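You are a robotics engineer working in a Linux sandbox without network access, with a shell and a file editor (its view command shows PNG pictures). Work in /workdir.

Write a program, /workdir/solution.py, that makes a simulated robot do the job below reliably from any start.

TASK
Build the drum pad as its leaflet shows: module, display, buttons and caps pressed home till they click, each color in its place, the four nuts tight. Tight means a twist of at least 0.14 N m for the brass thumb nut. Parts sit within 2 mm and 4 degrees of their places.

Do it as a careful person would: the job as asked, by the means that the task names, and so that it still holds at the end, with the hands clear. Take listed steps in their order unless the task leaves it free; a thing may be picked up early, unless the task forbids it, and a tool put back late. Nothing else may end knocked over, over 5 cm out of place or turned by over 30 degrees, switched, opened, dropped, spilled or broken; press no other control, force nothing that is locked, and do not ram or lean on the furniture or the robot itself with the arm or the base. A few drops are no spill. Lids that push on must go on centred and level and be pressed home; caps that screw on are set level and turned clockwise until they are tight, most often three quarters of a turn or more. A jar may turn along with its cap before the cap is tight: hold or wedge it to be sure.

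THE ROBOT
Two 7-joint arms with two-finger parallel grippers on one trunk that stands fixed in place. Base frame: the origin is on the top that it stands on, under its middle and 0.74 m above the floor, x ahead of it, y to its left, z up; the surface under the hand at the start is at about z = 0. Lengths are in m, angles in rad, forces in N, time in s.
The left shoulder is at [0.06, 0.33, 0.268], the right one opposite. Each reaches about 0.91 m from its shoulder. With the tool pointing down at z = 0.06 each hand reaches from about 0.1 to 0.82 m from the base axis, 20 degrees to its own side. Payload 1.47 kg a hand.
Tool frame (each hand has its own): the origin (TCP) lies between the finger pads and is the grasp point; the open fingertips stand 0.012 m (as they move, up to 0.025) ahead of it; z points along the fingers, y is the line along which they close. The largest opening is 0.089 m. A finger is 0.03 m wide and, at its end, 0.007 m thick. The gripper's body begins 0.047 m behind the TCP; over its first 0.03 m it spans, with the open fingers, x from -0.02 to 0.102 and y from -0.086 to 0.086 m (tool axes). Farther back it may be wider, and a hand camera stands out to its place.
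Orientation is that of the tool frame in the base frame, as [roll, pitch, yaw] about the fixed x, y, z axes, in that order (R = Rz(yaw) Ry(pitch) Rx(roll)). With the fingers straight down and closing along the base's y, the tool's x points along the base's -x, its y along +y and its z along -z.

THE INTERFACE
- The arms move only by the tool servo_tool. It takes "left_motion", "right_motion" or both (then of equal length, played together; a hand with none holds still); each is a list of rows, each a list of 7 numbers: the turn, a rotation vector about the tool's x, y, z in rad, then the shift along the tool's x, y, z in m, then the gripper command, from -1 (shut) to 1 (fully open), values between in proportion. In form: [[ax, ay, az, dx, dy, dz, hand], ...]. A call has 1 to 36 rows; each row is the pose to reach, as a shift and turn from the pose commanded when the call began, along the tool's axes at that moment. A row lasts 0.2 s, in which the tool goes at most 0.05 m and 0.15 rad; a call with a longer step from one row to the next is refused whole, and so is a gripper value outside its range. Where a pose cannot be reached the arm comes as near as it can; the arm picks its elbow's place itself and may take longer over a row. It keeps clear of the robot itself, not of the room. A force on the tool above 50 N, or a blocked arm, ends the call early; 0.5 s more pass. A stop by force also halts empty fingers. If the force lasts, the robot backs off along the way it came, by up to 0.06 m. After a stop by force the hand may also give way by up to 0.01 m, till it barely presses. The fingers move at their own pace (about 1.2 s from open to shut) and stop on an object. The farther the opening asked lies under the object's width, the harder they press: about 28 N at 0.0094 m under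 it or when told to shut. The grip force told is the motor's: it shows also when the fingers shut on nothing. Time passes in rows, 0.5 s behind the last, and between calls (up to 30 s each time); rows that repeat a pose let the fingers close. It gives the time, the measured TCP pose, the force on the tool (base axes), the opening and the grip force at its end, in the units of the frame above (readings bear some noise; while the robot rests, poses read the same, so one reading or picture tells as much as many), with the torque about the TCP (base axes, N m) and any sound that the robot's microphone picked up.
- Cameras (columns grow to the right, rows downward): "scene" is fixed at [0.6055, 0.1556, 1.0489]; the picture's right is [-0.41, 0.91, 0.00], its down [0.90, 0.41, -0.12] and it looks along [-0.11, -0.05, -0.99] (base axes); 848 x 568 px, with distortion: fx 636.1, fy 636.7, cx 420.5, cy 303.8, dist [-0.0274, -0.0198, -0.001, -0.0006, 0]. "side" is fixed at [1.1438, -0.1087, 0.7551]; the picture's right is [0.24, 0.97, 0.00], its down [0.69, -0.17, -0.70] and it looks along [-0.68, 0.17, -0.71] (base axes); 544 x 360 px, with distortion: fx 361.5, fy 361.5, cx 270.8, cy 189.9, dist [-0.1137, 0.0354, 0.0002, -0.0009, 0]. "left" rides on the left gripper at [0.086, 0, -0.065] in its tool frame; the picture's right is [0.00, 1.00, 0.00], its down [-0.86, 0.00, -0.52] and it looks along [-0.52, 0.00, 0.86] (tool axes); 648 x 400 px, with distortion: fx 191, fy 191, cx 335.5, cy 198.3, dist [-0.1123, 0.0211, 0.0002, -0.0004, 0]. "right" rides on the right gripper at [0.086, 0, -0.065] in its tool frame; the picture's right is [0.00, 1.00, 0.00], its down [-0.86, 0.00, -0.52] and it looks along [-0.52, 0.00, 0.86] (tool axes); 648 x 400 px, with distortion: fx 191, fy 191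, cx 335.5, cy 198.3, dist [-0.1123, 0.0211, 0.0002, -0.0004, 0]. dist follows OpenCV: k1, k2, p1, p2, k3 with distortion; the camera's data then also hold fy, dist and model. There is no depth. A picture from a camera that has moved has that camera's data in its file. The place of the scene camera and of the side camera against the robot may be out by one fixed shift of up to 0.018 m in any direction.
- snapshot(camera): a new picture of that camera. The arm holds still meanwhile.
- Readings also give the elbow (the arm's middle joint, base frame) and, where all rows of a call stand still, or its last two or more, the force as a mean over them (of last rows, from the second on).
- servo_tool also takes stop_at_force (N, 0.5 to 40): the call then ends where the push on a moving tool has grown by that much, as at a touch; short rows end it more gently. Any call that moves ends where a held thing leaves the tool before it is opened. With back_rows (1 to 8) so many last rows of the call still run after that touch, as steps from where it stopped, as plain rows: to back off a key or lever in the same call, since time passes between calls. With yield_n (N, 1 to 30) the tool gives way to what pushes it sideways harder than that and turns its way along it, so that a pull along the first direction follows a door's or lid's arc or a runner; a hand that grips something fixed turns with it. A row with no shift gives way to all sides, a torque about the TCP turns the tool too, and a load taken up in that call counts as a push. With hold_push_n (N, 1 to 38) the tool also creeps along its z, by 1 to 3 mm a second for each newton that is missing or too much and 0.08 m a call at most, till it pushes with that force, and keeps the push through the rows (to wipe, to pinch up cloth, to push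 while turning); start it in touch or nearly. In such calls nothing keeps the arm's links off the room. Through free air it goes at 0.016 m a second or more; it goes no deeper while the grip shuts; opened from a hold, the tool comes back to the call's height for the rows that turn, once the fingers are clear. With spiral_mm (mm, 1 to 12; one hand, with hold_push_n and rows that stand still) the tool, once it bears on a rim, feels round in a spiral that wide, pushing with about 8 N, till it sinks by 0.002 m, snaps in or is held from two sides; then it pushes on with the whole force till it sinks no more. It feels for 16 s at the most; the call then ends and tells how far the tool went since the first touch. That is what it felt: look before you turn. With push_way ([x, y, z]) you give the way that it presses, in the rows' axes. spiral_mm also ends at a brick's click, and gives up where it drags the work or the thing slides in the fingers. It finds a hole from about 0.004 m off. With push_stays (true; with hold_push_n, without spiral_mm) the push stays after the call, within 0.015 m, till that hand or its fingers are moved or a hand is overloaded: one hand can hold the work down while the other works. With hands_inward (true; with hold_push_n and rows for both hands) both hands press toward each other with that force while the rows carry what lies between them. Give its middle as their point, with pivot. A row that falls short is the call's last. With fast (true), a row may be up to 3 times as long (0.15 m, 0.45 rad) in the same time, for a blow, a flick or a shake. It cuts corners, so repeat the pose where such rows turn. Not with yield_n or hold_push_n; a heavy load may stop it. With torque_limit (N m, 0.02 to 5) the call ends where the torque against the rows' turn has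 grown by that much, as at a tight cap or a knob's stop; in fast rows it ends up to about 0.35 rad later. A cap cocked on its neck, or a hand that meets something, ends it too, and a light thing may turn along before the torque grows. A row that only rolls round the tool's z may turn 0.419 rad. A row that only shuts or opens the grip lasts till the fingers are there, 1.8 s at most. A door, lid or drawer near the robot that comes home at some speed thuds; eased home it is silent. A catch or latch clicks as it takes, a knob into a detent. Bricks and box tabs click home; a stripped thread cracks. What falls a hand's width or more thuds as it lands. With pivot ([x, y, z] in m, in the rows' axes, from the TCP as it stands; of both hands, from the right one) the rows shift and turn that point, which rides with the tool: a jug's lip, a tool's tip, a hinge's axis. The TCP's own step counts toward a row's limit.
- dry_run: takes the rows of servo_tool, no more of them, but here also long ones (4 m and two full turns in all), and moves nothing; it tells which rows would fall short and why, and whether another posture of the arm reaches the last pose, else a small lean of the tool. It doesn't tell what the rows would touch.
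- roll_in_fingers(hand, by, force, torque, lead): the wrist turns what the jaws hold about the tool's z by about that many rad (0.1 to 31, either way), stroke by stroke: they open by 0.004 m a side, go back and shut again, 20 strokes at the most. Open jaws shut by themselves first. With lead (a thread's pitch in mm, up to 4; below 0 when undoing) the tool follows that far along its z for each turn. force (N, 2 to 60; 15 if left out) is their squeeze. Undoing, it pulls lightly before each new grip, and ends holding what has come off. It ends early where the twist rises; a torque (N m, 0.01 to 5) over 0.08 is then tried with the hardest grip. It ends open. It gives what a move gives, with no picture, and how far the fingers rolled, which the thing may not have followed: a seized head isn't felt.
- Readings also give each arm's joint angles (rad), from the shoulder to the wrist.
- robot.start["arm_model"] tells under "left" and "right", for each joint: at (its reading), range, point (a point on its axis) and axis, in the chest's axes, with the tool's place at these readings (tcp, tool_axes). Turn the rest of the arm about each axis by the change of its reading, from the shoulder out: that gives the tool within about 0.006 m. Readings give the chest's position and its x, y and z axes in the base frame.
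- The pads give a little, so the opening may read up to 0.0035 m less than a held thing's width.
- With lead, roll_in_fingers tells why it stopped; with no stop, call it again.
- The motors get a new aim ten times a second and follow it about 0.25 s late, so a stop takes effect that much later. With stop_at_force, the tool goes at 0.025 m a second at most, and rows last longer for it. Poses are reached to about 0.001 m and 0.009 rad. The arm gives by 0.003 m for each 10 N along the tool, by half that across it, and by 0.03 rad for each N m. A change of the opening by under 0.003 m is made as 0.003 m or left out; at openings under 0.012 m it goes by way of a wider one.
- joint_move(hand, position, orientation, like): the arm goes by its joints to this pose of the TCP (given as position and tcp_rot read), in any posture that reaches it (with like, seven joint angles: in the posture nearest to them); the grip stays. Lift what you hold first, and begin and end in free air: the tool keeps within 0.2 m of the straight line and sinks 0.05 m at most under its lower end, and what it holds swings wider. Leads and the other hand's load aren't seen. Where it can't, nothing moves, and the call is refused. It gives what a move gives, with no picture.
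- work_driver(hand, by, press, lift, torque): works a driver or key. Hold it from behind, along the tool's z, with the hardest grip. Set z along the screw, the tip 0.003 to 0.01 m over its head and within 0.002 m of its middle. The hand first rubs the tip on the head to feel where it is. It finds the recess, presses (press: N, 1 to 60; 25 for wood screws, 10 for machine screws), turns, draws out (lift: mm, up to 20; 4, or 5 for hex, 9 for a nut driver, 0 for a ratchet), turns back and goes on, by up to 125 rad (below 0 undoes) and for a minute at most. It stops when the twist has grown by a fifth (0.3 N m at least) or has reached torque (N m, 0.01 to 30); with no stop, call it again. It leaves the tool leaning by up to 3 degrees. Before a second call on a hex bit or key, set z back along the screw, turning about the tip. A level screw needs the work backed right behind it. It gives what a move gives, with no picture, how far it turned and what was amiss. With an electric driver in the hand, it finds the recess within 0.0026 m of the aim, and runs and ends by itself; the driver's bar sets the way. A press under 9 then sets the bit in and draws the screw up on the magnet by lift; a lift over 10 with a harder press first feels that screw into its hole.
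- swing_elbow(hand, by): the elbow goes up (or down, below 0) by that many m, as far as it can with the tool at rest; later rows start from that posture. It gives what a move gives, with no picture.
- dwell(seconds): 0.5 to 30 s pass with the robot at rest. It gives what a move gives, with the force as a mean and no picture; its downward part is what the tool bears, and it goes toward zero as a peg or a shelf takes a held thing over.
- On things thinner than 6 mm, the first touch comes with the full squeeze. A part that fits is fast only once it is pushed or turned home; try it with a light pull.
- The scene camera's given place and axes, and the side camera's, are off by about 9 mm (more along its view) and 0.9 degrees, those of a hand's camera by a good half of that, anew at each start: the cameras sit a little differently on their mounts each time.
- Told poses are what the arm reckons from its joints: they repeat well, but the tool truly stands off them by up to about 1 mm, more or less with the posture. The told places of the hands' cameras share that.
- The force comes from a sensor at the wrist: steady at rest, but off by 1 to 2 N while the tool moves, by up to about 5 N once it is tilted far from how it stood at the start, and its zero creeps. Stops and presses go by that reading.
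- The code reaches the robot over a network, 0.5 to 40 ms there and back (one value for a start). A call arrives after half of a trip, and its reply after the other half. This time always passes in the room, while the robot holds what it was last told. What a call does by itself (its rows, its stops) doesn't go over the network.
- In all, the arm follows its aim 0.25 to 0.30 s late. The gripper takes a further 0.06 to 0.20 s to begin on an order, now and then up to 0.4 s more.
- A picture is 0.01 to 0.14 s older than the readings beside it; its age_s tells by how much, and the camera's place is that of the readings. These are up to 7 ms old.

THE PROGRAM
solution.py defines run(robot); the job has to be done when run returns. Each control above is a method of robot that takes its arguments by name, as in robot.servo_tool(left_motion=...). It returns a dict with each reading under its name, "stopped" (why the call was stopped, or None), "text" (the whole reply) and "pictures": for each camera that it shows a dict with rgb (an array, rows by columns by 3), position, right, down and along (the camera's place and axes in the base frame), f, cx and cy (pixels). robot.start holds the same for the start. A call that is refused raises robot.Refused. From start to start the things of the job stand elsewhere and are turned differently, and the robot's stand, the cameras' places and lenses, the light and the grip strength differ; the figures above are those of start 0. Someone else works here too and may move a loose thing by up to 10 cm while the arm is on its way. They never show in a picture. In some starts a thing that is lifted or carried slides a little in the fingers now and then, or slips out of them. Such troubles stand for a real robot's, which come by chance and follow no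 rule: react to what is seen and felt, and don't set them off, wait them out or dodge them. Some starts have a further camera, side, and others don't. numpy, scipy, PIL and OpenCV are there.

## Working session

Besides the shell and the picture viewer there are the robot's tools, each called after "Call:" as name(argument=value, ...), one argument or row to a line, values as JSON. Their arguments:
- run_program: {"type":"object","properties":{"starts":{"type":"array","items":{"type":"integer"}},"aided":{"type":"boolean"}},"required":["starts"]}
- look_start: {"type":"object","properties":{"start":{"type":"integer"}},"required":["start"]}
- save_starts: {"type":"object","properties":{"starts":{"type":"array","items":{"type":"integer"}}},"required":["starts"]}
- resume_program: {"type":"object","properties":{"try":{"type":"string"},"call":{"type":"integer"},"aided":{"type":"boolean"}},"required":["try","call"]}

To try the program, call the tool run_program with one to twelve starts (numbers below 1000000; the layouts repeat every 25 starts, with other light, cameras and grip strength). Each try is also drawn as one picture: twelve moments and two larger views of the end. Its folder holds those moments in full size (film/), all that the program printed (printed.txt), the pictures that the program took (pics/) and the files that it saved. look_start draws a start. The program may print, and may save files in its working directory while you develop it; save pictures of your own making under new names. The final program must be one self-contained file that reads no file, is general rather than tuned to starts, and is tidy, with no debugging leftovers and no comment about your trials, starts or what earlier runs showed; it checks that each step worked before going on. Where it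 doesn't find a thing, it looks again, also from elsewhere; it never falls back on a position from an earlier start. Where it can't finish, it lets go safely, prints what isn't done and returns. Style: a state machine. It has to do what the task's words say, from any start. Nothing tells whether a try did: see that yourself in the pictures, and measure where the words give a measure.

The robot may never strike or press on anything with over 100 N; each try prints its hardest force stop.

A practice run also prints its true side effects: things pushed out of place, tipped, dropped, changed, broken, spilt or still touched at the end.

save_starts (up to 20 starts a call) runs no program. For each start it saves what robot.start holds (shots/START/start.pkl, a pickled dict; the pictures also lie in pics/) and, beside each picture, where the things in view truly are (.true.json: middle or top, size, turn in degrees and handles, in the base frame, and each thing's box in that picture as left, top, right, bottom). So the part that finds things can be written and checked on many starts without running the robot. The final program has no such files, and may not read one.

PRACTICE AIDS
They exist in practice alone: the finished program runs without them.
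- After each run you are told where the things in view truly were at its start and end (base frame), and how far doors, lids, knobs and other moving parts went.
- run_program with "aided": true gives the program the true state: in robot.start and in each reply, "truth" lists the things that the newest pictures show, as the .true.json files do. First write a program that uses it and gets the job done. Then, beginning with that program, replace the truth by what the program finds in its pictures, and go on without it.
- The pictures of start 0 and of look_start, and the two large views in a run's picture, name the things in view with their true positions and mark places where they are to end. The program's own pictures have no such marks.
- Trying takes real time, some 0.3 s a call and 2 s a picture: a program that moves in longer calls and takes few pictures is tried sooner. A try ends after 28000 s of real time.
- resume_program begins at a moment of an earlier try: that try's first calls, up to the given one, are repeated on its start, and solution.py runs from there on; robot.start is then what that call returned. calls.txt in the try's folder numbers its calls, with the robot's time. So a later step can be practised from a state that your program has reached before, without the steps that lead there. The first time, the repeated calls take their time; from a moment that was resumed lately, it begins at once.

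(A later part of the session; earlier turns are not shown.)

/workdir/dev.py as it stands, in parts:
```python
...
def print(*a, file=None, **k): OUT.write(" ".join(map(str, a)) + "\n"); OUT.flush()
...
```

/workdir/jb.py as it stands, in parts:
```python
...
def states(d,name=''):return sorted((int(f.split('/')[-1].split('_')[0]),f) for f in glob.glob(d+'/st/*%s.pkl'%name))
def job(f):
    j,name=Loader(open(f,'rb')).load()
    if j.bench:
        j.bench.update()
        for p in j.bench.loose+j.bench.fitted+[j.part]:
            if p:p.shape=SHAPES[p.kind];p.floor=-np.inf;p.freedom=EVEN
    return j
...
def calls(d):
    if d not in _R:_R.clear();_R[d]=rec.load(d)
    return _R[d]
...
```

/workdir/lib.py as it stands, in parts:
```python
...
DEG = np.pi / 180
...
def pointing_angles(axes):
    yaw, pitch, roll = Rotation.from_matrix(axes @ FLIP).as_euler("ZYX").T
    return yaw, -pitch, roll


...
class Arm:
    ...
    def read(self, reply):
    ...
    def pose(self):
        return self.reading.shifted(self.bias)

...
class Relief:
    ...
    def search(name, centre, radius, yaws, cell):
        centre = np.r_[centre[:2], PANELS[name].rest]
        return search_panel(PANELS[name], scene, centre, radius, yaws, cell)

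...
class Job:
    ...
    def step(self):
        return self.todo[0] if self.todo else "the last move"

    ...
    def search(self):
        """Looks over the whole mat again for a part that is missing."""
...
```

```bash
cd /workdir && cat > t63.py <<'E'
from jb import *
import re
for d in sorted(glob.glob('runs/01[89]_start*')+glob.glob('runs/021_start*')):
    r=calls(d);L=open(d+'/out.txt').read().splitlines();s=''
    for k,f in states(d,'fit_panel'):
        j=job(f)
        if j.tries:continue
        o=r[k][2];sd=j.arm.side
        i=[n for n,l in enumerate(L) if l.startswith('STATE #%d '%k) and 'fit_panel' in l][0]
        h=[l for l in L[i+1:] if l.startswith(('  held','SETBACK'))][0]
        m=re.search(r'tilt ([\d.]+)/(\S+)',h)
        s+=' | %s %s F%.0f w%.1f'%(j.step.kind[0],sd[0],o[sd+'_finger_force'],o[sd+'_gripper_width']*1000)
        if j.step.kind=='plate':s+=' z%.1f l%d'%((j.arm.pose.p[2])*1000,pointing_angles(j.arm.pose.R)[1]/DEG)
        s+=' tilt %s/%s'%(m[1],m[2]) if m else ' LOST' if 'SETBACK' in h else ' ?'
    print(d[5:8],d[-2:],s)
E
python3 t63.py; grep -n "LOOSE\|LIFTED\|ADRIFT\|^LEVEL" src/c_view.py; grep -n "def fit_edges" -A42 src/c_view.py
```

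```text
018 50  | b r F28 w20.1 tilt 0.4/0 | p r F28 w23.8 z50.8 l-15 tilt 0.6/1
018 51  | b l F28 w19.9 tilt 0.3/0 | p r F28 w23.8 z51.3 l-15 tilt 0.9/1
018 52  | b l F28 w20.0 tilt 0.8/1 | p r F28 w23.5 z50.9 l-16 tilt 0.8/1
018 53  | b r F28 w20.0 tilt 0.2/0 | p r F28 w23.7 z51.3 l-15 tilt 0.3/0
018 54  | b l F28 w20.1 tilt 0.8/1 | p r F28 w23.6 z50.9 l-16 tilt 0.6/0
018 55  | b l F28 w19.9 tilt 0.1/0 | p r F28 w23.5 z50.9 l-15 tilt 0.2/0
018 56  | b r F28 w20.0 tilt 0.4/0 | p r F28 w23.5 z51.3 l-16 tilt 0.8/1
018 57  | b l F28 w20.0 tilt 0.1/0 | p r F28 w23.5 z51.1 l-15 tilt 0.2/0
018 58  | b l F28 w19.8 tilt 1.0/1 | p r F28 w23.7 z50.9 l-15 tilt 0.1/0
018 59  | b r F28 w19.9 tilt 0.3/0 | p r F28 w23.5 z51.3 l-15 tilt 0.2/0
019 60  | b l F28 w20.0 tilt 1.0/1 | p r F28 w23.7 z50.8 l-16 tilt 1.0/1
019 61  | b r F28 w20.1 tilt 1.5/1 | p r F28 w23.8 z50.4 l-15 tilt 0.8/1
019 62  | b l F28 w20.0 tilt 0.9/1 | p r F28 w23.5 z51.2 l-16 tilt 3.2/3
019 63  | b l F28 w19.9 tilt 0.9/1 | p r F28 w23.8 z50.4 l-15 tilt 0.7/0
019 64  | b l F28 w20.1 tilt 0.7/1 | p r F28 w23.7 z51.5 l-16 tilt 0.2/0
019 65  | b l F27 w20.0 tilt 1.1/1 | p r F29 w23.7 z51.2 l-15 tilt 0.1/0
019 66  | b l F28 w19.9 tilt 0.5/1 | p r F28 w23.6 z51.7 l-15 tilt 0.4/0
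019 67  | b r F27 w20.0 tilt 0.6/1 | p r F28 w23.7 z51.1 l-15 tilt 2.5/2
019 68  | b l F28 w20.0 tilt 0.6/0 | p r F28 w23.7 z50.5 l-16 tilt 0.5/0
019 69  | b l F28 w19.9 tilt 0.6/0 | p r F28 w23.4 z51.8 l-15 LOST | p r F28 w23.4 z51.3 l-15 tilt 0.3/0
021 70  | b l F28 w19.9 tilt 0.8/1 | p r F28 w23.5 z51.1 l-16 tilt 0.2/0
021 71  | b l F28 w20.0 tilt 0.5/0 | p r F28 w23.7 z50.6 l-16 LOST | p r F28 w23.7 z94.1 l-17 tilt 0.6/0
021 72  | b l F28 w20.1 tilt 0.4/0 | p r F28 w23.7 z50.8 l-16 tilt 0.8/0
021 73  | b l F28 w20.0 tilt 0.8/1 | p r F28 w23.5 z51.3 l-16 tilt 0.5/0
021 74  | b l F27 w20.1 tilt 0.4/0 | p r F27 w23.8 z50.9 l-15 tilt 0.6/1
021 77  | b l F28 w20.0 tilt 0.6/0 | p r F28 w23.5 z51.1 l-15 LOST | p r F28 w23.5 z51.1 l-15 LOST | p r F28 w23.5 z50.8 l-15 tilt 3.6/4
021 80  | b l F28 w20.1 tilt 0.8/1 | p r F28 w23.8 z50.7 l-15 tilt 0.4/0
021 81  | b l F28 w20.0 tilt 4.8/1 | p r F28 w23.7 z51.0 l-15 tilt 0.5/0
021 84  | b r F28 w20.0 tilt 0.1/0 | p r F28 w23.6 z50.9 l-15 tilt 0.1/0
021 92  | b l F28 w19.9 tilt 0.6/0 | p r F28 w23.5 z51.1 l-16 tilt 0.5/0
152:LEVEL = np.array([0.02, 0.02, 1e-5, 1e-5, 1e-5, 0.2])
153:LIFTED = np.array([0.02, 0.02, 0.005, 1e-5, 1e-5, 0.2])
154:LOOSE = np.array([0.02, 0.02, 0.005, 0.05, 0.05, 0.2])
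155:ADRIFT = np.array([0.03, 0.03, 0.02, 0.2, 0.2, 0.2])
182:        fits.append(fit_edges(panel.edges, rough, [view], LOOSE, (5, 3, 2, 1.5)))
158:def fit_edges(edges, pose, views, freedom=LEVEL, reaches=(4, 2.5, 1.5, 1.5)):
159-    """Fits a pose to the pictures' edges. Gives it and the share of seen edges that agree."""
160-    start = pose
161-    for reach in reaches:
162-        traced = [view.trace(placed(edges, pose), reach) for view in views]
163-        moved = start.step_to(pose)
164-
165-        def residuals(step):
166-            points = pose.nudged(step)(edges[:, :3])
167-            return np.concatenate([edge_misfit(v, points, t) for v, t in zip(views, traced)])
168-
169-        step = least_squares(residuals, 6, lambda s: (moved + s) / freedom, 0.2 + reach / 5, 3)
170-        agree = (np.abs(residuals(step)) < 0.8).sum()
171-        pose = pose.nudged(step)
172-    seen = sum(view.sees(pose(edges[:, :3])).sum() for view in views)
173-    return pose, agree / max(seen, 0.25 * len(edges))
174-
175-
176-def find_panel(name, view, near, radius=0.05):
177-    """A panel's pose in one close picture and the share of its edges that agree."""
178-    panel, fits = PANELS[name], []
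179-    yaws = near.yaw + np.arange(-6, 7, 1.5) * DEG
180-    for rise in (0, -6 * MM, 6 * MM, -12 * MM, 12 * MM):
181-        rough = search_panel(panel, view, near.p + UP * rise, radius, yaws, 2 * MM)
182-        fits.append(fit_edges(panel.edges, rough, [view], LOOSE, (5, 3, 2, 1.5)))
183-        if fits[-1][1] > 0.8:
184-            break
185-    return max(fits, key=lambda fit: fit[1])
186-
187-
188-def adjust(arm, panels, traces, tips, noise):
189-    """One fit of mount, arm height and panels to traced edges. Gives the panels and the misfit."""
190-    off = np.r_[MOUNT.step_to(arm.mount), arm.bias[2]]
191-
192-    def unpack(x):
193-        return arm.mount.nudged(x[:6]), UP * x[6], {
194-            name: panels[name].nudged(np.r_[step[:2], 0, 0, 0, step[2]])
195-            for name, step in zip(panels, x[7:].reshape(-1, 3))}
196-
197-    def residuals(x):
198-        mount, rise, poses = unpack(x)
199-        points = {name: pose(PANELS[name].edges[:, :3]) - rise for name, pose in poses.items()}
200-        return np.concatenate(
```

```bash
cd /workdir && ls && wc src/*.py && cat build.sh
```

```text
base.py
build.sh
cal.py
dev.py
disp.pkl
ds.py
e1.py
e2.py
ed.py
fitdev.py
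fits18.pkl
fits19.pkl
ih.py
inhand.pkl
jb.py
leaf.pkl
lean.pkl
lean2.pkl
lg
lib.py
mk33.py
nuts.pkl
o34.pkl
o36.pkl
out.txt
par1.pkl
pics
rec.py
runs
shots
show.sh
sm
solution.py
src
src_c6
src_c8
start0
t.py
t10.py
t11.py
t12.py
t13.py
t14.py
t15.py
t16.py
t2.py
t20.py
t21.py
t22.py
t23.py
t24.py
t25.py
t26.py
t27.py
t28.py
t29.py
t3.py
t30.py
t31.py
t32.py
t33.py
t34.py
t35.py
t36.py
t37.py
t38.py
t39.py
t4.py
t40.py
t41.py
t42.py
t43.py
t44.py
t45.py
t46.py
t47.py
t48.py
t49.py
t5.py
t50.py
t51.py
t52.py
t53.py
t54.py
t55.py
t56.py
t57.py
t58.py
t59.py
t6.py
t60.py
t61.py
t62.py
t63.py
t7.py
t8.py
t9.py
truth.py
v
vis.py
   208    856   6770 src/a_geometry.py
   238   1775  11884 src/b_kit.py
   231   1372  11102 src/c_view.py
   288   1612  14338 src/d_arm.py
   296   1928  14462 src/e_parts.py
   211   1295  11120 src/f_bench.py
   272   1944  15578 src/g_plan.py
   411   1954  18573 src/h_job.py
  2155  12736 103827 total
#!/bin/bash
# ./build.sh [extra.py ...] -> solution.py ; always also lib.py
cd /workdir; cat src/*.py > lib.py; cat lib.py "$@" > solution.py
```

```bash
cd /workdir && cat src/a_geometry.py src/b_kit.py
```

```text
"""Builds the drum pad kit in the order of its leaflet.

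The hand cameras are calibrated on the kit itself. Every part is found by fitting its shape to
the pictures, stood upright if it lies, taken from above and fitted to its seat under force
control. A state machine (class Job) drives the work and checks each step before the next.
"""
import contextlib
import copy
import functools
import itertools

import cv2
import numpy as np
from scipy import ndimage
from scipy.spatial.transform import Rotation

# ------------------------------------------------------------------------------------------------
# Geometry
# ------------------------------------------------------------------------------------------------

MM = 0.001
DEG = np.pi / 180
UP = np.array([0.0, 0.0, 1.0])
FLIP = np.diag([1.0, -1.0, -1.0])


def turn(vector):
    return cv2.Rodrigues(np.asarray(vector, float))[0]


def turn_vector(matrix):
    return Rotation.from_matrix(matrix).as_rotvec()


def unit(vector):
    return vector / (np.linalg.norm(vector, axis=-1, keepdims=True) + 1e-12)


def wrap(angle):
    return (angle + np.pi) % (2 * np.pi) - np.pi


def heading(vector):
    return np.arctan2(vector[..., 1], vector[..., 0])


def level(angle):
    return np.stack([np.cos(angle), np.sin(angle), 0.0 * angle], -1)


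def apart(a, b):
    """Level distance between points."""
    return np.linalg.norm(np.subtract(a, b)[..., :2], axis=-1)


def pointing(yaw, lean=0.0, roll=0.0):
    """Tool axes with the fingers down, the camera's side toward yaw and raised by lean."""
    angles = np.stack(np.broadcast_arrays(yaw, -lean, roll), -1)
    return Rotation.from_euler("ZYX", angles).as_matrix() @ FLIP


def pointing_angles(axes):
    yaw, pitch, roll = Rotation.from_matrix(axes @ FLIP).as_euler("ZYX").T
    return yaw, -pitch, roll


def combinations(*choices):
    """One array for each list of choices; together they run through all combinations."""
    return [grid.ravel() for grid in np.meshgrid(*choices, indexing="ij")]


def upper_hull(values):
    """The lowest arch that lies on or above all the values."""
    left, here, right = np.ogrid[(slice(len(values)),) * 3]
    share = (here - left) / np.maximum(right - left, 1)
    chords = values[left] + share * (values[right] - values[left])
    return np.where((left <= here) & (here <= right), chords, -np.inf).max((0, 2))


class Pose:
    """A place p and axes R. Called with points in its own frame, it gives them in the parent's."""

    def __init__(self, p=(0, 0, 0), R=np.eye(3)):
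        self.p, self.R = np.array(p, float), np.array(R, float)

    @staticmethod
    def flat(p, yaw):
        return Pose(p, turn(UP * yaw))

    def __call__(self, points):
        return np.asarray(points, float) @ self.R.T + self.p

    def __mul__(self, other):
        return Pose(self(other.p), self.R @ other.R)

    def local(self, points):
        return (np.asarray(points, float) - self.p) @ self.R

    def inverse(self):
        return Pose(-self.p @ self.R, self.R.T)

    def shifted(self, by):
        return Pose(self.p + by, self.R)

    def raised(self, by):
        return self.shifted(UP * by)

    def at_height(self, z):
        return self.raised(z - self.p[2])

    def nudged(self, step):
        """Shifted by step[:3] and turned about its origin by step[3:], in the parent's axes."""
        return Pose(self.p + step[:3], turn(step[3:]) @ self.R)

    def step_to(self, other):
        return np.r_[other.p - self.p, turn_vector(other.R @ self.R.T)]

    def near(self, other, distance, angle):
        step = self.step_to(other)
        return np.linalg.norm(step[:3]) < distance and np.linalg.norm(step[3:]) < angle

    @property
    def yaw(self):
        return heading(self.R[:, 0])

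    @property
    def axis(self):
        return self.R[:, 2]

    @property
    def tilt(self):
        return float(np.arccos(np.clip(self.R[2, 2], -1, 1)))


class Poses:
    """Many poses at once."""

    def __init__(self, p, R):
        self.p, self.R = np.array(p, float), np.array(R, float)

    @staticmethod
    def of(*poses):
        return Poses([pose.p for pose in poses], [pose.R for pose in poses])

    def __len__(self):
        return len(self.p)

    def __getitem__(self, index):
        return (Poses if self.p[index].ndim > 1 else Pose)(self.p[index], self.R[index])

    def __call__(self, points):
        return points @ self.R.transpose(0, 2, 1) + self.p[:, None]

    def __mul__(self, pose):
        return Poses(self.p + self.R @ pose.p, self.R @ pose.R)

    def raised(self, by):
        return Poses(self.p + np.multiply.outer(by, UP), self.R)


def ring(u, v, z, radius, count):
    """Samples of a level circle given in mm: rows of a point (m) and the tangent there."""
    a = (np.arange(count) + 0.5) * 2 * np.pi / count
    points = np.c_[u + radius * np.cos(a), v + radius * np.sin(a), np.full(count, z)]
    return np.c_[points * MM, -np.sin(a), np.cos(a), np.zeros(count)]


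def line(start, end, count):
    """Samples of a straight edge given in mm, in the form of ring()."""
    start, end = np.array(start, float), np.array(end, float)
    share = (np.arange(count)[:, None] + 1) / (count + 1)
    return np.c_[(start + share * (end - start)) * MM, np.tile(unit(end - start), (count, 1))]


def frame(u, v, z, width, depth, across, along):
    """Samples of a level rectangle given in mm, in the form of ring()."""
    corners = [(u + i * width / 2, v + j * depth / 2, z)
               for i, j in ((-1, -1), (1, -1), (1, 1), (-1, 1))]
    return np.vstack([line(corners[k], corners[(k + 1) % 4], (across, along)[k % 2])
                      for k in range(4)])


def placed(edges, pose):
    return np.c_[pose(edges[:, :3]), edges[:, 3:] @ pose.R.T]


def box_points(low, high, spacing):
    """Points on the faces of a box."""
    ticks = [np.linspace(a, b, max(2, int(np.ceil(abs(b - a) / spacing)) + 1))
             for a, b in zip(low, high)]
    grid = np.stack(np.meshgrid(*ticks, indexing="ij"), -1).reshape(-1, 3)
    return grid[(np.isclose(grid, low) | np.isclose(grid, high)).any(1)]


def least_squares(residuals, count, firmness, noise, rounds=4):
    """Robust Gauss-Newton from zero. firmness(x) gives further residuals, which are trusted."""
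    x = np.zeros(count)
    for _ in range(rounds):
        r, prior = residuals(x), firmness(x)
        steps = x + 1e-5 * np.eye(count)
        slope = np.stack([residuals(s) - r for s in steps], 1) / 1e-5
        hold = np.stack([firmness(s) - prior for s in steps], 1) / 1e-5
        weight = 1 / (1 + (r / noise) ** 2)
        normal = slope.T @ (slope * weight[:, None]) + hold.T @ hold + 1e-3 * np.eye(count)
        x = x - np.linalg.solve(normal, slope.T @ (r * weight) + hold.T @ prior)
    return x


# ------------------------------------------------------------------------------------------------
# The kit. Its frames have u to the right and v upward in the leaflet's view from above.
# ------------------------------------------------------------------------------------------------

MAT = 9 * MM
BUTTON_HOLES = [(u, v) for v in (-8, -50) for u in (-72, -24, 24, 72)]
SHAFTS = [(u, 52) for u in (-72, -38, 38, 72)]
STUDS = [(-100, -72), (100, 72), (100, -72), (-100, 72)]
PINS = [(-48, -29), (48, -29), (78, 19)]


def is_purple(rgb):
    r, g, b = np.moveaxis(rgb, -1, 0)
    return ((b > 1.25 * g + 6) & (r > 1.05 * g + 3) & (b > r)).astype(np.float32)


def is_green(rgb):
    r, g, b = np.moveaxis(rgb, -1, 0)
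    return ((g > 1.25 * r + 4) & (g > 1.1 * b + 4)).astype(np.float32)


def is_charcoal(rgb):
    r, g, b = np.moveaxis(rgb, -1, 0)
    return ((np.ptp(rgb, axis=-1) < 0.3 * g + 6) & (g < 135)).astype(np.float32)


def block(u, v, width, depth, low, high):
    """A box given in mm, as its lowest and its highest corner."""
    return np.array([(u - width / 2, v - depth / 2, low), (u + width / 2, v + depth / 2, high)]) * MM


def reverse(edges):
    return edges * [1, 1, 1, -1, -1, -1]


def riser(spacing, length):
    return [block(side * spacing, 0, 10, length, 0, 23) for side in (-1, 1)] + [
        block(0, 0, 2 * spacing, 14, 0, 16)]


class Panel:
    """One of the three large things. Its origin is the middle of its top, which rests at rest."""

    def __init__(self, size, rest, tint, face, edges, blocks, stand=()):
        self.size, self.rest, self.tint = np.array(size) * MM, rest * MM, tint
        self.face, self.edges = np.vstack(face)[:, :3], np.vstack(edges)
        self.blocks, self.stand = blocks, stand

    def covers(self, pose, points, margin=0.0):
        return (np.abs(pose.local(points)[..., :2]) < self.size / 2 + margin).all(-1)


PANELS = {
    "case": Panel(
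        (220, 164), 49, is_purple, [frame(0, 0, 0, 195, 140, 6, 5)],
        [frame(0, 0, 0, 219.7, 163.6, 18, 14), frame(0, 0, 0, 212.1, 156, 14, 10),
         frame(0, 0, -30.6, 148.9, 99.4, 14, 10)] + [ring(u, v, -28, 4.6, 8) for u, v in PINS],
        [block(0, 0, 220, 164, -40, -31)] + [block(u, v, 6, 6, -40, 15) for u, v in STUDS]
        + [block(u, v, 11, 11, -40, 0) for u, v in STUDS]
        + [block(u, 0, 4, 164, -40, 0) for u in (-108, 108)]
        + [block(0, v, 220, 4, -40, 0) for v in (-80, 80)]),
    "board": Panel(
        (180, 132), 25, is_green, [frame(0, 0, 0, 165, 70, 6, 3), frame(0, -10, 0, 90, 40, 3, 1)],
        [frame(0, 0, 0, 179.4, 131.4, 16, 12)] + [ring(u, v, 0, 2.5, 6) for u, v in PINS]
        + [frame(u + side, v, 0, 6.6, 10.6, 1, 2) for u, v in BUTTON_HOLES for side in (-5, 5)],
        [block(0, 0, 180, 132, -2, 0), block(0, 19, 20, 20, 0, 16), block(-54, 19, 36, 8, 0, 9),
         block(0, 52, 20, 8, 0, 11.6)] + [block(u, v, 13, 13, 0, 8) for u, v in SHAFTS]
        + [block(u, v, 6, 6, 0, 42) for u, v in SHAFTS], riser(55, 96)),
    "plate": Panel(
        (220, 164), 27, is_charcoal, [frame(0, 0, 0, 195, 150, 6, 5), frame(0, 0, 0, 100, 55, 4, 0)],
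        [frame(0, 0, 0, 219.6, 163.6, 16, 12), ring(0, 52, 0, 16.6, 20)]
        + [ring(u, v, 0, 12.1, 14) for u, v in BUTTON_HOLES]
        + [ring(u, v, 0, 4.7, 6) for u, v in SHAFTS],
        [block(0, 0, 220, 164, -4, 0)], riser(48, 122)),
}
MAT_BLOCK = block(0, -35.5, 856, 307, 0, 9)
LEAFLET = np.array([(-211, 0, 2), (211, 0, 2), (211, 146, 268), (-211, 146, 268)])
LEAFLET_EDGES = np.vstack([line(LEAFLET[k - 1], LEAFLET[k], 20) for k in range(4)])
LEAFLET_BLOCKS = [block(0, 146, 422, 292 * (1 - k / 14), 0, 268 * (k + 1) / 14) for k in range(14)]


class Shape:
    """A small part, about its middle: drums (radius, from, to) in mm, and marks on its two ends.

    Seen from outside, every edge has the part's own colour on its left.
    """

    def __init__(self, height, drums, top=(), bottom=(), box=None, bevel=0, holes=()):
        self.height, self.box, self.holes = height * MM, box, holes
        down = np.r_[0, 0, self.height / 2, 0, 0, 0]
        skin = [ring(0, 0, z, r, int(r * 2.5))[:, :3] for radius, low, high in drums
                for z in np.linspace(low, high, int((high - low) / 3) + 2) for r in (radius, 4)]
        self.skin = np.vstack(skin + ([box_points(*np.array(box) * MM, 3 * MM)] if box else []))
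        self.skin -= down[:3]
        drums = [(radius, max(low, bevel), min(high, height - bevel)) for radius, low, high in drums]
        self.drums = (np.reshape(drums, (-1, 3)) - [0, height / 2, height / 2]) * MM
        self.top, self.bottom = (np.reshape(marks, (-1, 6)) - down for marks in (top, bottom))
        rims = [(ring(0, 0, z, radius, int(radius * 1.8)) - down, way * UP)
                for radius, *ends in drums for z, way in zip(ends, (-1, 1))]
        self.rims = np.vstack([np.zeros((0, 9))] + [
            np.c_[rim, np.cross(rim[:, 3:], UP) + way] for rim, way in rims])

    def edges(self, eye):
        """The edges that show from eye, in the part's frame, and which of them part two colours."""
        rows = [self.rims]
        for radius, low, high in self.drums:
            half = np.arccos(min(1, radius / np.hypot(*eye[:2])))
            count = int((high - low) / (3.5 * MM) * np.hypot(*unit(eye)[:2]) + 0.5)
            for share in (-1, -0.5, -0.17, 0.17, 0.5, 1) if self.holes else (-1, 1):
                out = level(heading(eye) + share * half)
                rows += [[np.r_[radius * out + UP * z, UP, out]]
                         for z in low + (high - low) * (np.arange(count) + 0.5) / max(count, 1)]
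        points, tangents, outward = np.hsplit(np.vstack(rows), 3)
        rays = (points + 0.2 * MM * outward - eye)[:, None]
        enter, leave = np.sort((self.drums[:, 1:] - eye[2]) / (rays[..., 2:] + 1e-12), axis=2).T
        nearest = (-(rays[..., :2] @ eye[:2]) / ((rays[..., :2] ** 2).sum(2) + 1e-12)).T

        def free(limit):
            share = np.clip(nearest, enter, np.minimum(leave, limit)).T
            gap = np.linalg.norm(eye[:2] + share[..., None] * rays[..., :2], axis=2)
            return ((gap > self.drums[:, 0]) | (enter.T > limit)).all(1)

        sense = np.sign((np.cross(tangents, eye - points) * outward).sum(1, keepdims=True))
        marks = np.vstack([self.top[unit(eye - self.top[:, :3])[:, 2] > 0.2],
                           self.bottom[unit(eye - self.bottom[:, :3])[:, 2] < -0.2]])
        return (np.vstack([np.c_[points, tangents * sense][free(1)], marks]),
                np.r_[free(9)[free(1)], np.ones(len(marks), bool)])

    def depth(self, axes):
        """How far it reaches below its middle when turned so."""
        return -float((self.skin @ axes[2]).min())


SHAPES = {
    "button": Shape(38.5, [(11.6, 0, 26.5), (14.4, 26.5, 30.8), (11.1, 30.8, 38.5)], bevel=0.7),
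    "cap": Shape(17.6, [(9.2, 0, 17.6)], bottom=ring(0, 0, 0, 3.3, 8), bevel=0.9, holes=(-1,)),
    "nut": Shape(13, [(6.2, 0, 3.8), (9.8, 3.8, 13)], reverse(ring(0, 0, 13, 2.7, 6)),
                 ring(0, 0, 0, 2.7, 6), bevel=0.1, holes=(-1, 1)),
    "display": Shape(20, [(14.8, 9.2, 18.4)], reverse(np.vstack([
        ring(0, 0, 20.1, 13.5, 16)[np.r_[:10, 14:16]], frame(0, -10.5, 20.7, 9.6, 5.5, 5, 4)])),
        box=[(-13, -7, 0), (13, 7, 20)]),
    "module": Shape(14, [], np.vstack([
        frame(0, 0, 11.1, 46.1, 20.1, 12, 4), reverse(frame(4, 0, 12, 9, 9, 3, 3)),
        reverse(frame(-18.6, 0, 14.1, 8, 8, 3, 3)[:9])]), box=[(-23, -10, 0), (23, 10, 12)]),
}
KINDS = {"red": ("button", "cap"), "green": ("button", "cap"), "white": ("button",),
         "blue": ("button", "cap", "module"), "yellow": ("button", "cap"), "brass": ("nut",),
         "slate": ("display",)}


class Fit:
    """How a kind of part is held and fitted, in mm and N.

    width is what the fingers span on a band around the height waist, and neck what they span when
    they hold it for fitting, with their tips at the height tips. foot is its seat's height above the
    table. It meets its seat entry above that, and has found its way in if probe takes it below mouth.
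    """

    def __init__(self, width, waist, band, neck, tips, foot, entry, mouth, probe):
        self.width, self.waist, self.band, self.neck, self.tips, self.foot, self.entry, self.mouth = (
            np.array([width, waist, band, neck, tips, foot, entry, mouth]) * MM)
        self.probe = probe


FITS = {"board": Fit(20, 10, 16, 20, 5, 23, 7, 2, 8),
        "module": Fit(20, 7, 0, 20, 4, 25, 9.5, 7, 20),
        "display": Fit(30, 14.5, 0, 30, 10, 31, 6.5, 4, 14),
        "plate": Fit(24, 2, 4, 24, 0, 49, 18, 2, 8),
        "nut": Fit(19.4, 8.4, 9, 19.4, 3.5, 53, 11, 8, 8),
        "button": Fit(28.8, 28.6, 4, 22.2, 31.8, 26, 27, 6, 12),
        "cap": Fit(18.4, 8.8, 9, 18.4, 6, 55, 12, 8, 12)}


class Step:
    """A step of the leaflet: what is fitted, and its place in the case's frame."""

    def __init__(self, kind, colour=None, at=(0, 0)):
        self.kind, self.colour, self.at = kind, colour, at
        top = ({"board": 25 * MM, "plate": 53 * MM}[kind] if kind in PANELS
               else FITS[kind].foot + SHAPES[kind].height / 2)
        self.place = Pose((at[0] * MM, at[1] * MM, top - PANELS["case"].rest))

    def __str__(self):
        return f"the {self.kind}" if self.kind in PANELS else f"the {self.colour} {self.kind} at {self.at}"


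ROW = ("red", "yellow", "green", "blue")
STEPS = ([Step("board"), Step("module", "blue", (-54, 19)), Step("display", "slate", (0, 52)),
          Step("plate")] + [Step("nut", "brass", at) for at in STUDS]
         + [Step("button", *s) for s in zip(ROW + ("white", "white", "red", "blue"), BUTTON_HOLES)]
         + [Step("cap", *s) for s in zip(ROW, SHAFTS)])


# ------------------------------------------------------------------------------------------------
# The hand
# ------------------------------------------------------------------------------------------------

FULL_OPENING = 0.089
PAD = 15 * MM
MOUNT = Pose((0.0863, 0, -0.065), np.array([[0, 1, 0], [-0.85574, 0, -0.5174],
                                            [-0.5174, 0, 0.85574]]).T)
MOUNT_SPREAD = np.array([0.005, 0.005, 0.005, 0.01, 0.01, 0.01, 0.001])
FINGERTIPS = np.vstack([edge for side in (-1, 1) for edge in (
    line((15, side * 46, 10.8), (15, side * 51.3, 10.8), 2),
    line((15, side * 51.6, 10), (15, side * 51.6, -5), 4),
    line((10, side * 44.35, 10.3), (-15, side * 44.35, 10.3), 4),
    line((-15, side * 44.35, 8), (-15, side * 44.35, -15), 4))])


def tip_lead(opening):
    """How far the fingertips stand ahead of the TCP."""
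    return float(np.interp(opening / MM, [0, 20, 30, 45, 60, 75, 89],
                           [24.4, 25.4, 25.1, 23.5, 21, 17.3, 12.5])) * MM


def hand_boxes(opening):
    """The hand as boxes in the tool frame: pads, fingers, links, palm, camera, body and wrist."""
    inner, tip = opening / 2 / MM, tip_lead(opening) / MM
    halves = [((-15, inner, tip - 19), (15, inner + 6.5, tip)),
              ((-16, inner, tip - 40), (16, inner + 12, tip - 19)),
              ((-18, inner, -47), (18, inner + 34, tip - 44))]
    boxes = [((x0, side * y0, z0), (x1, side * y1, z1))
             for (x0, y0, z0), (x1, y1, z1) in halves for side in (-1, 1)]
    boxes += [((-21, -66 - inner / 2, -80), (21, 66 + inner / 2, -47)),
              ((66, -22, -95), (103, 22, -47)),
              ((-38, -60, -150), (38, 60, -80))]
    return np.array(boxes) * MM


@functools.lru_cache(64)
def hand_skin(opening):
    """Points on the hand. All but the pads have a margin around them."""
    margins = np.array([0, 0, 1, 1, 3, 3, 3, 3, 3]) * MM
    spacings = np.array([5, 5, 8, 8, 12, 12, 15, 13, 22]) * MM
    return np.vstack([box_points(low - margin, high + margin, spacing)
                      for (low, high), margin, spacing in zip(hand_boxes(opening), margins, spacings)])
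```

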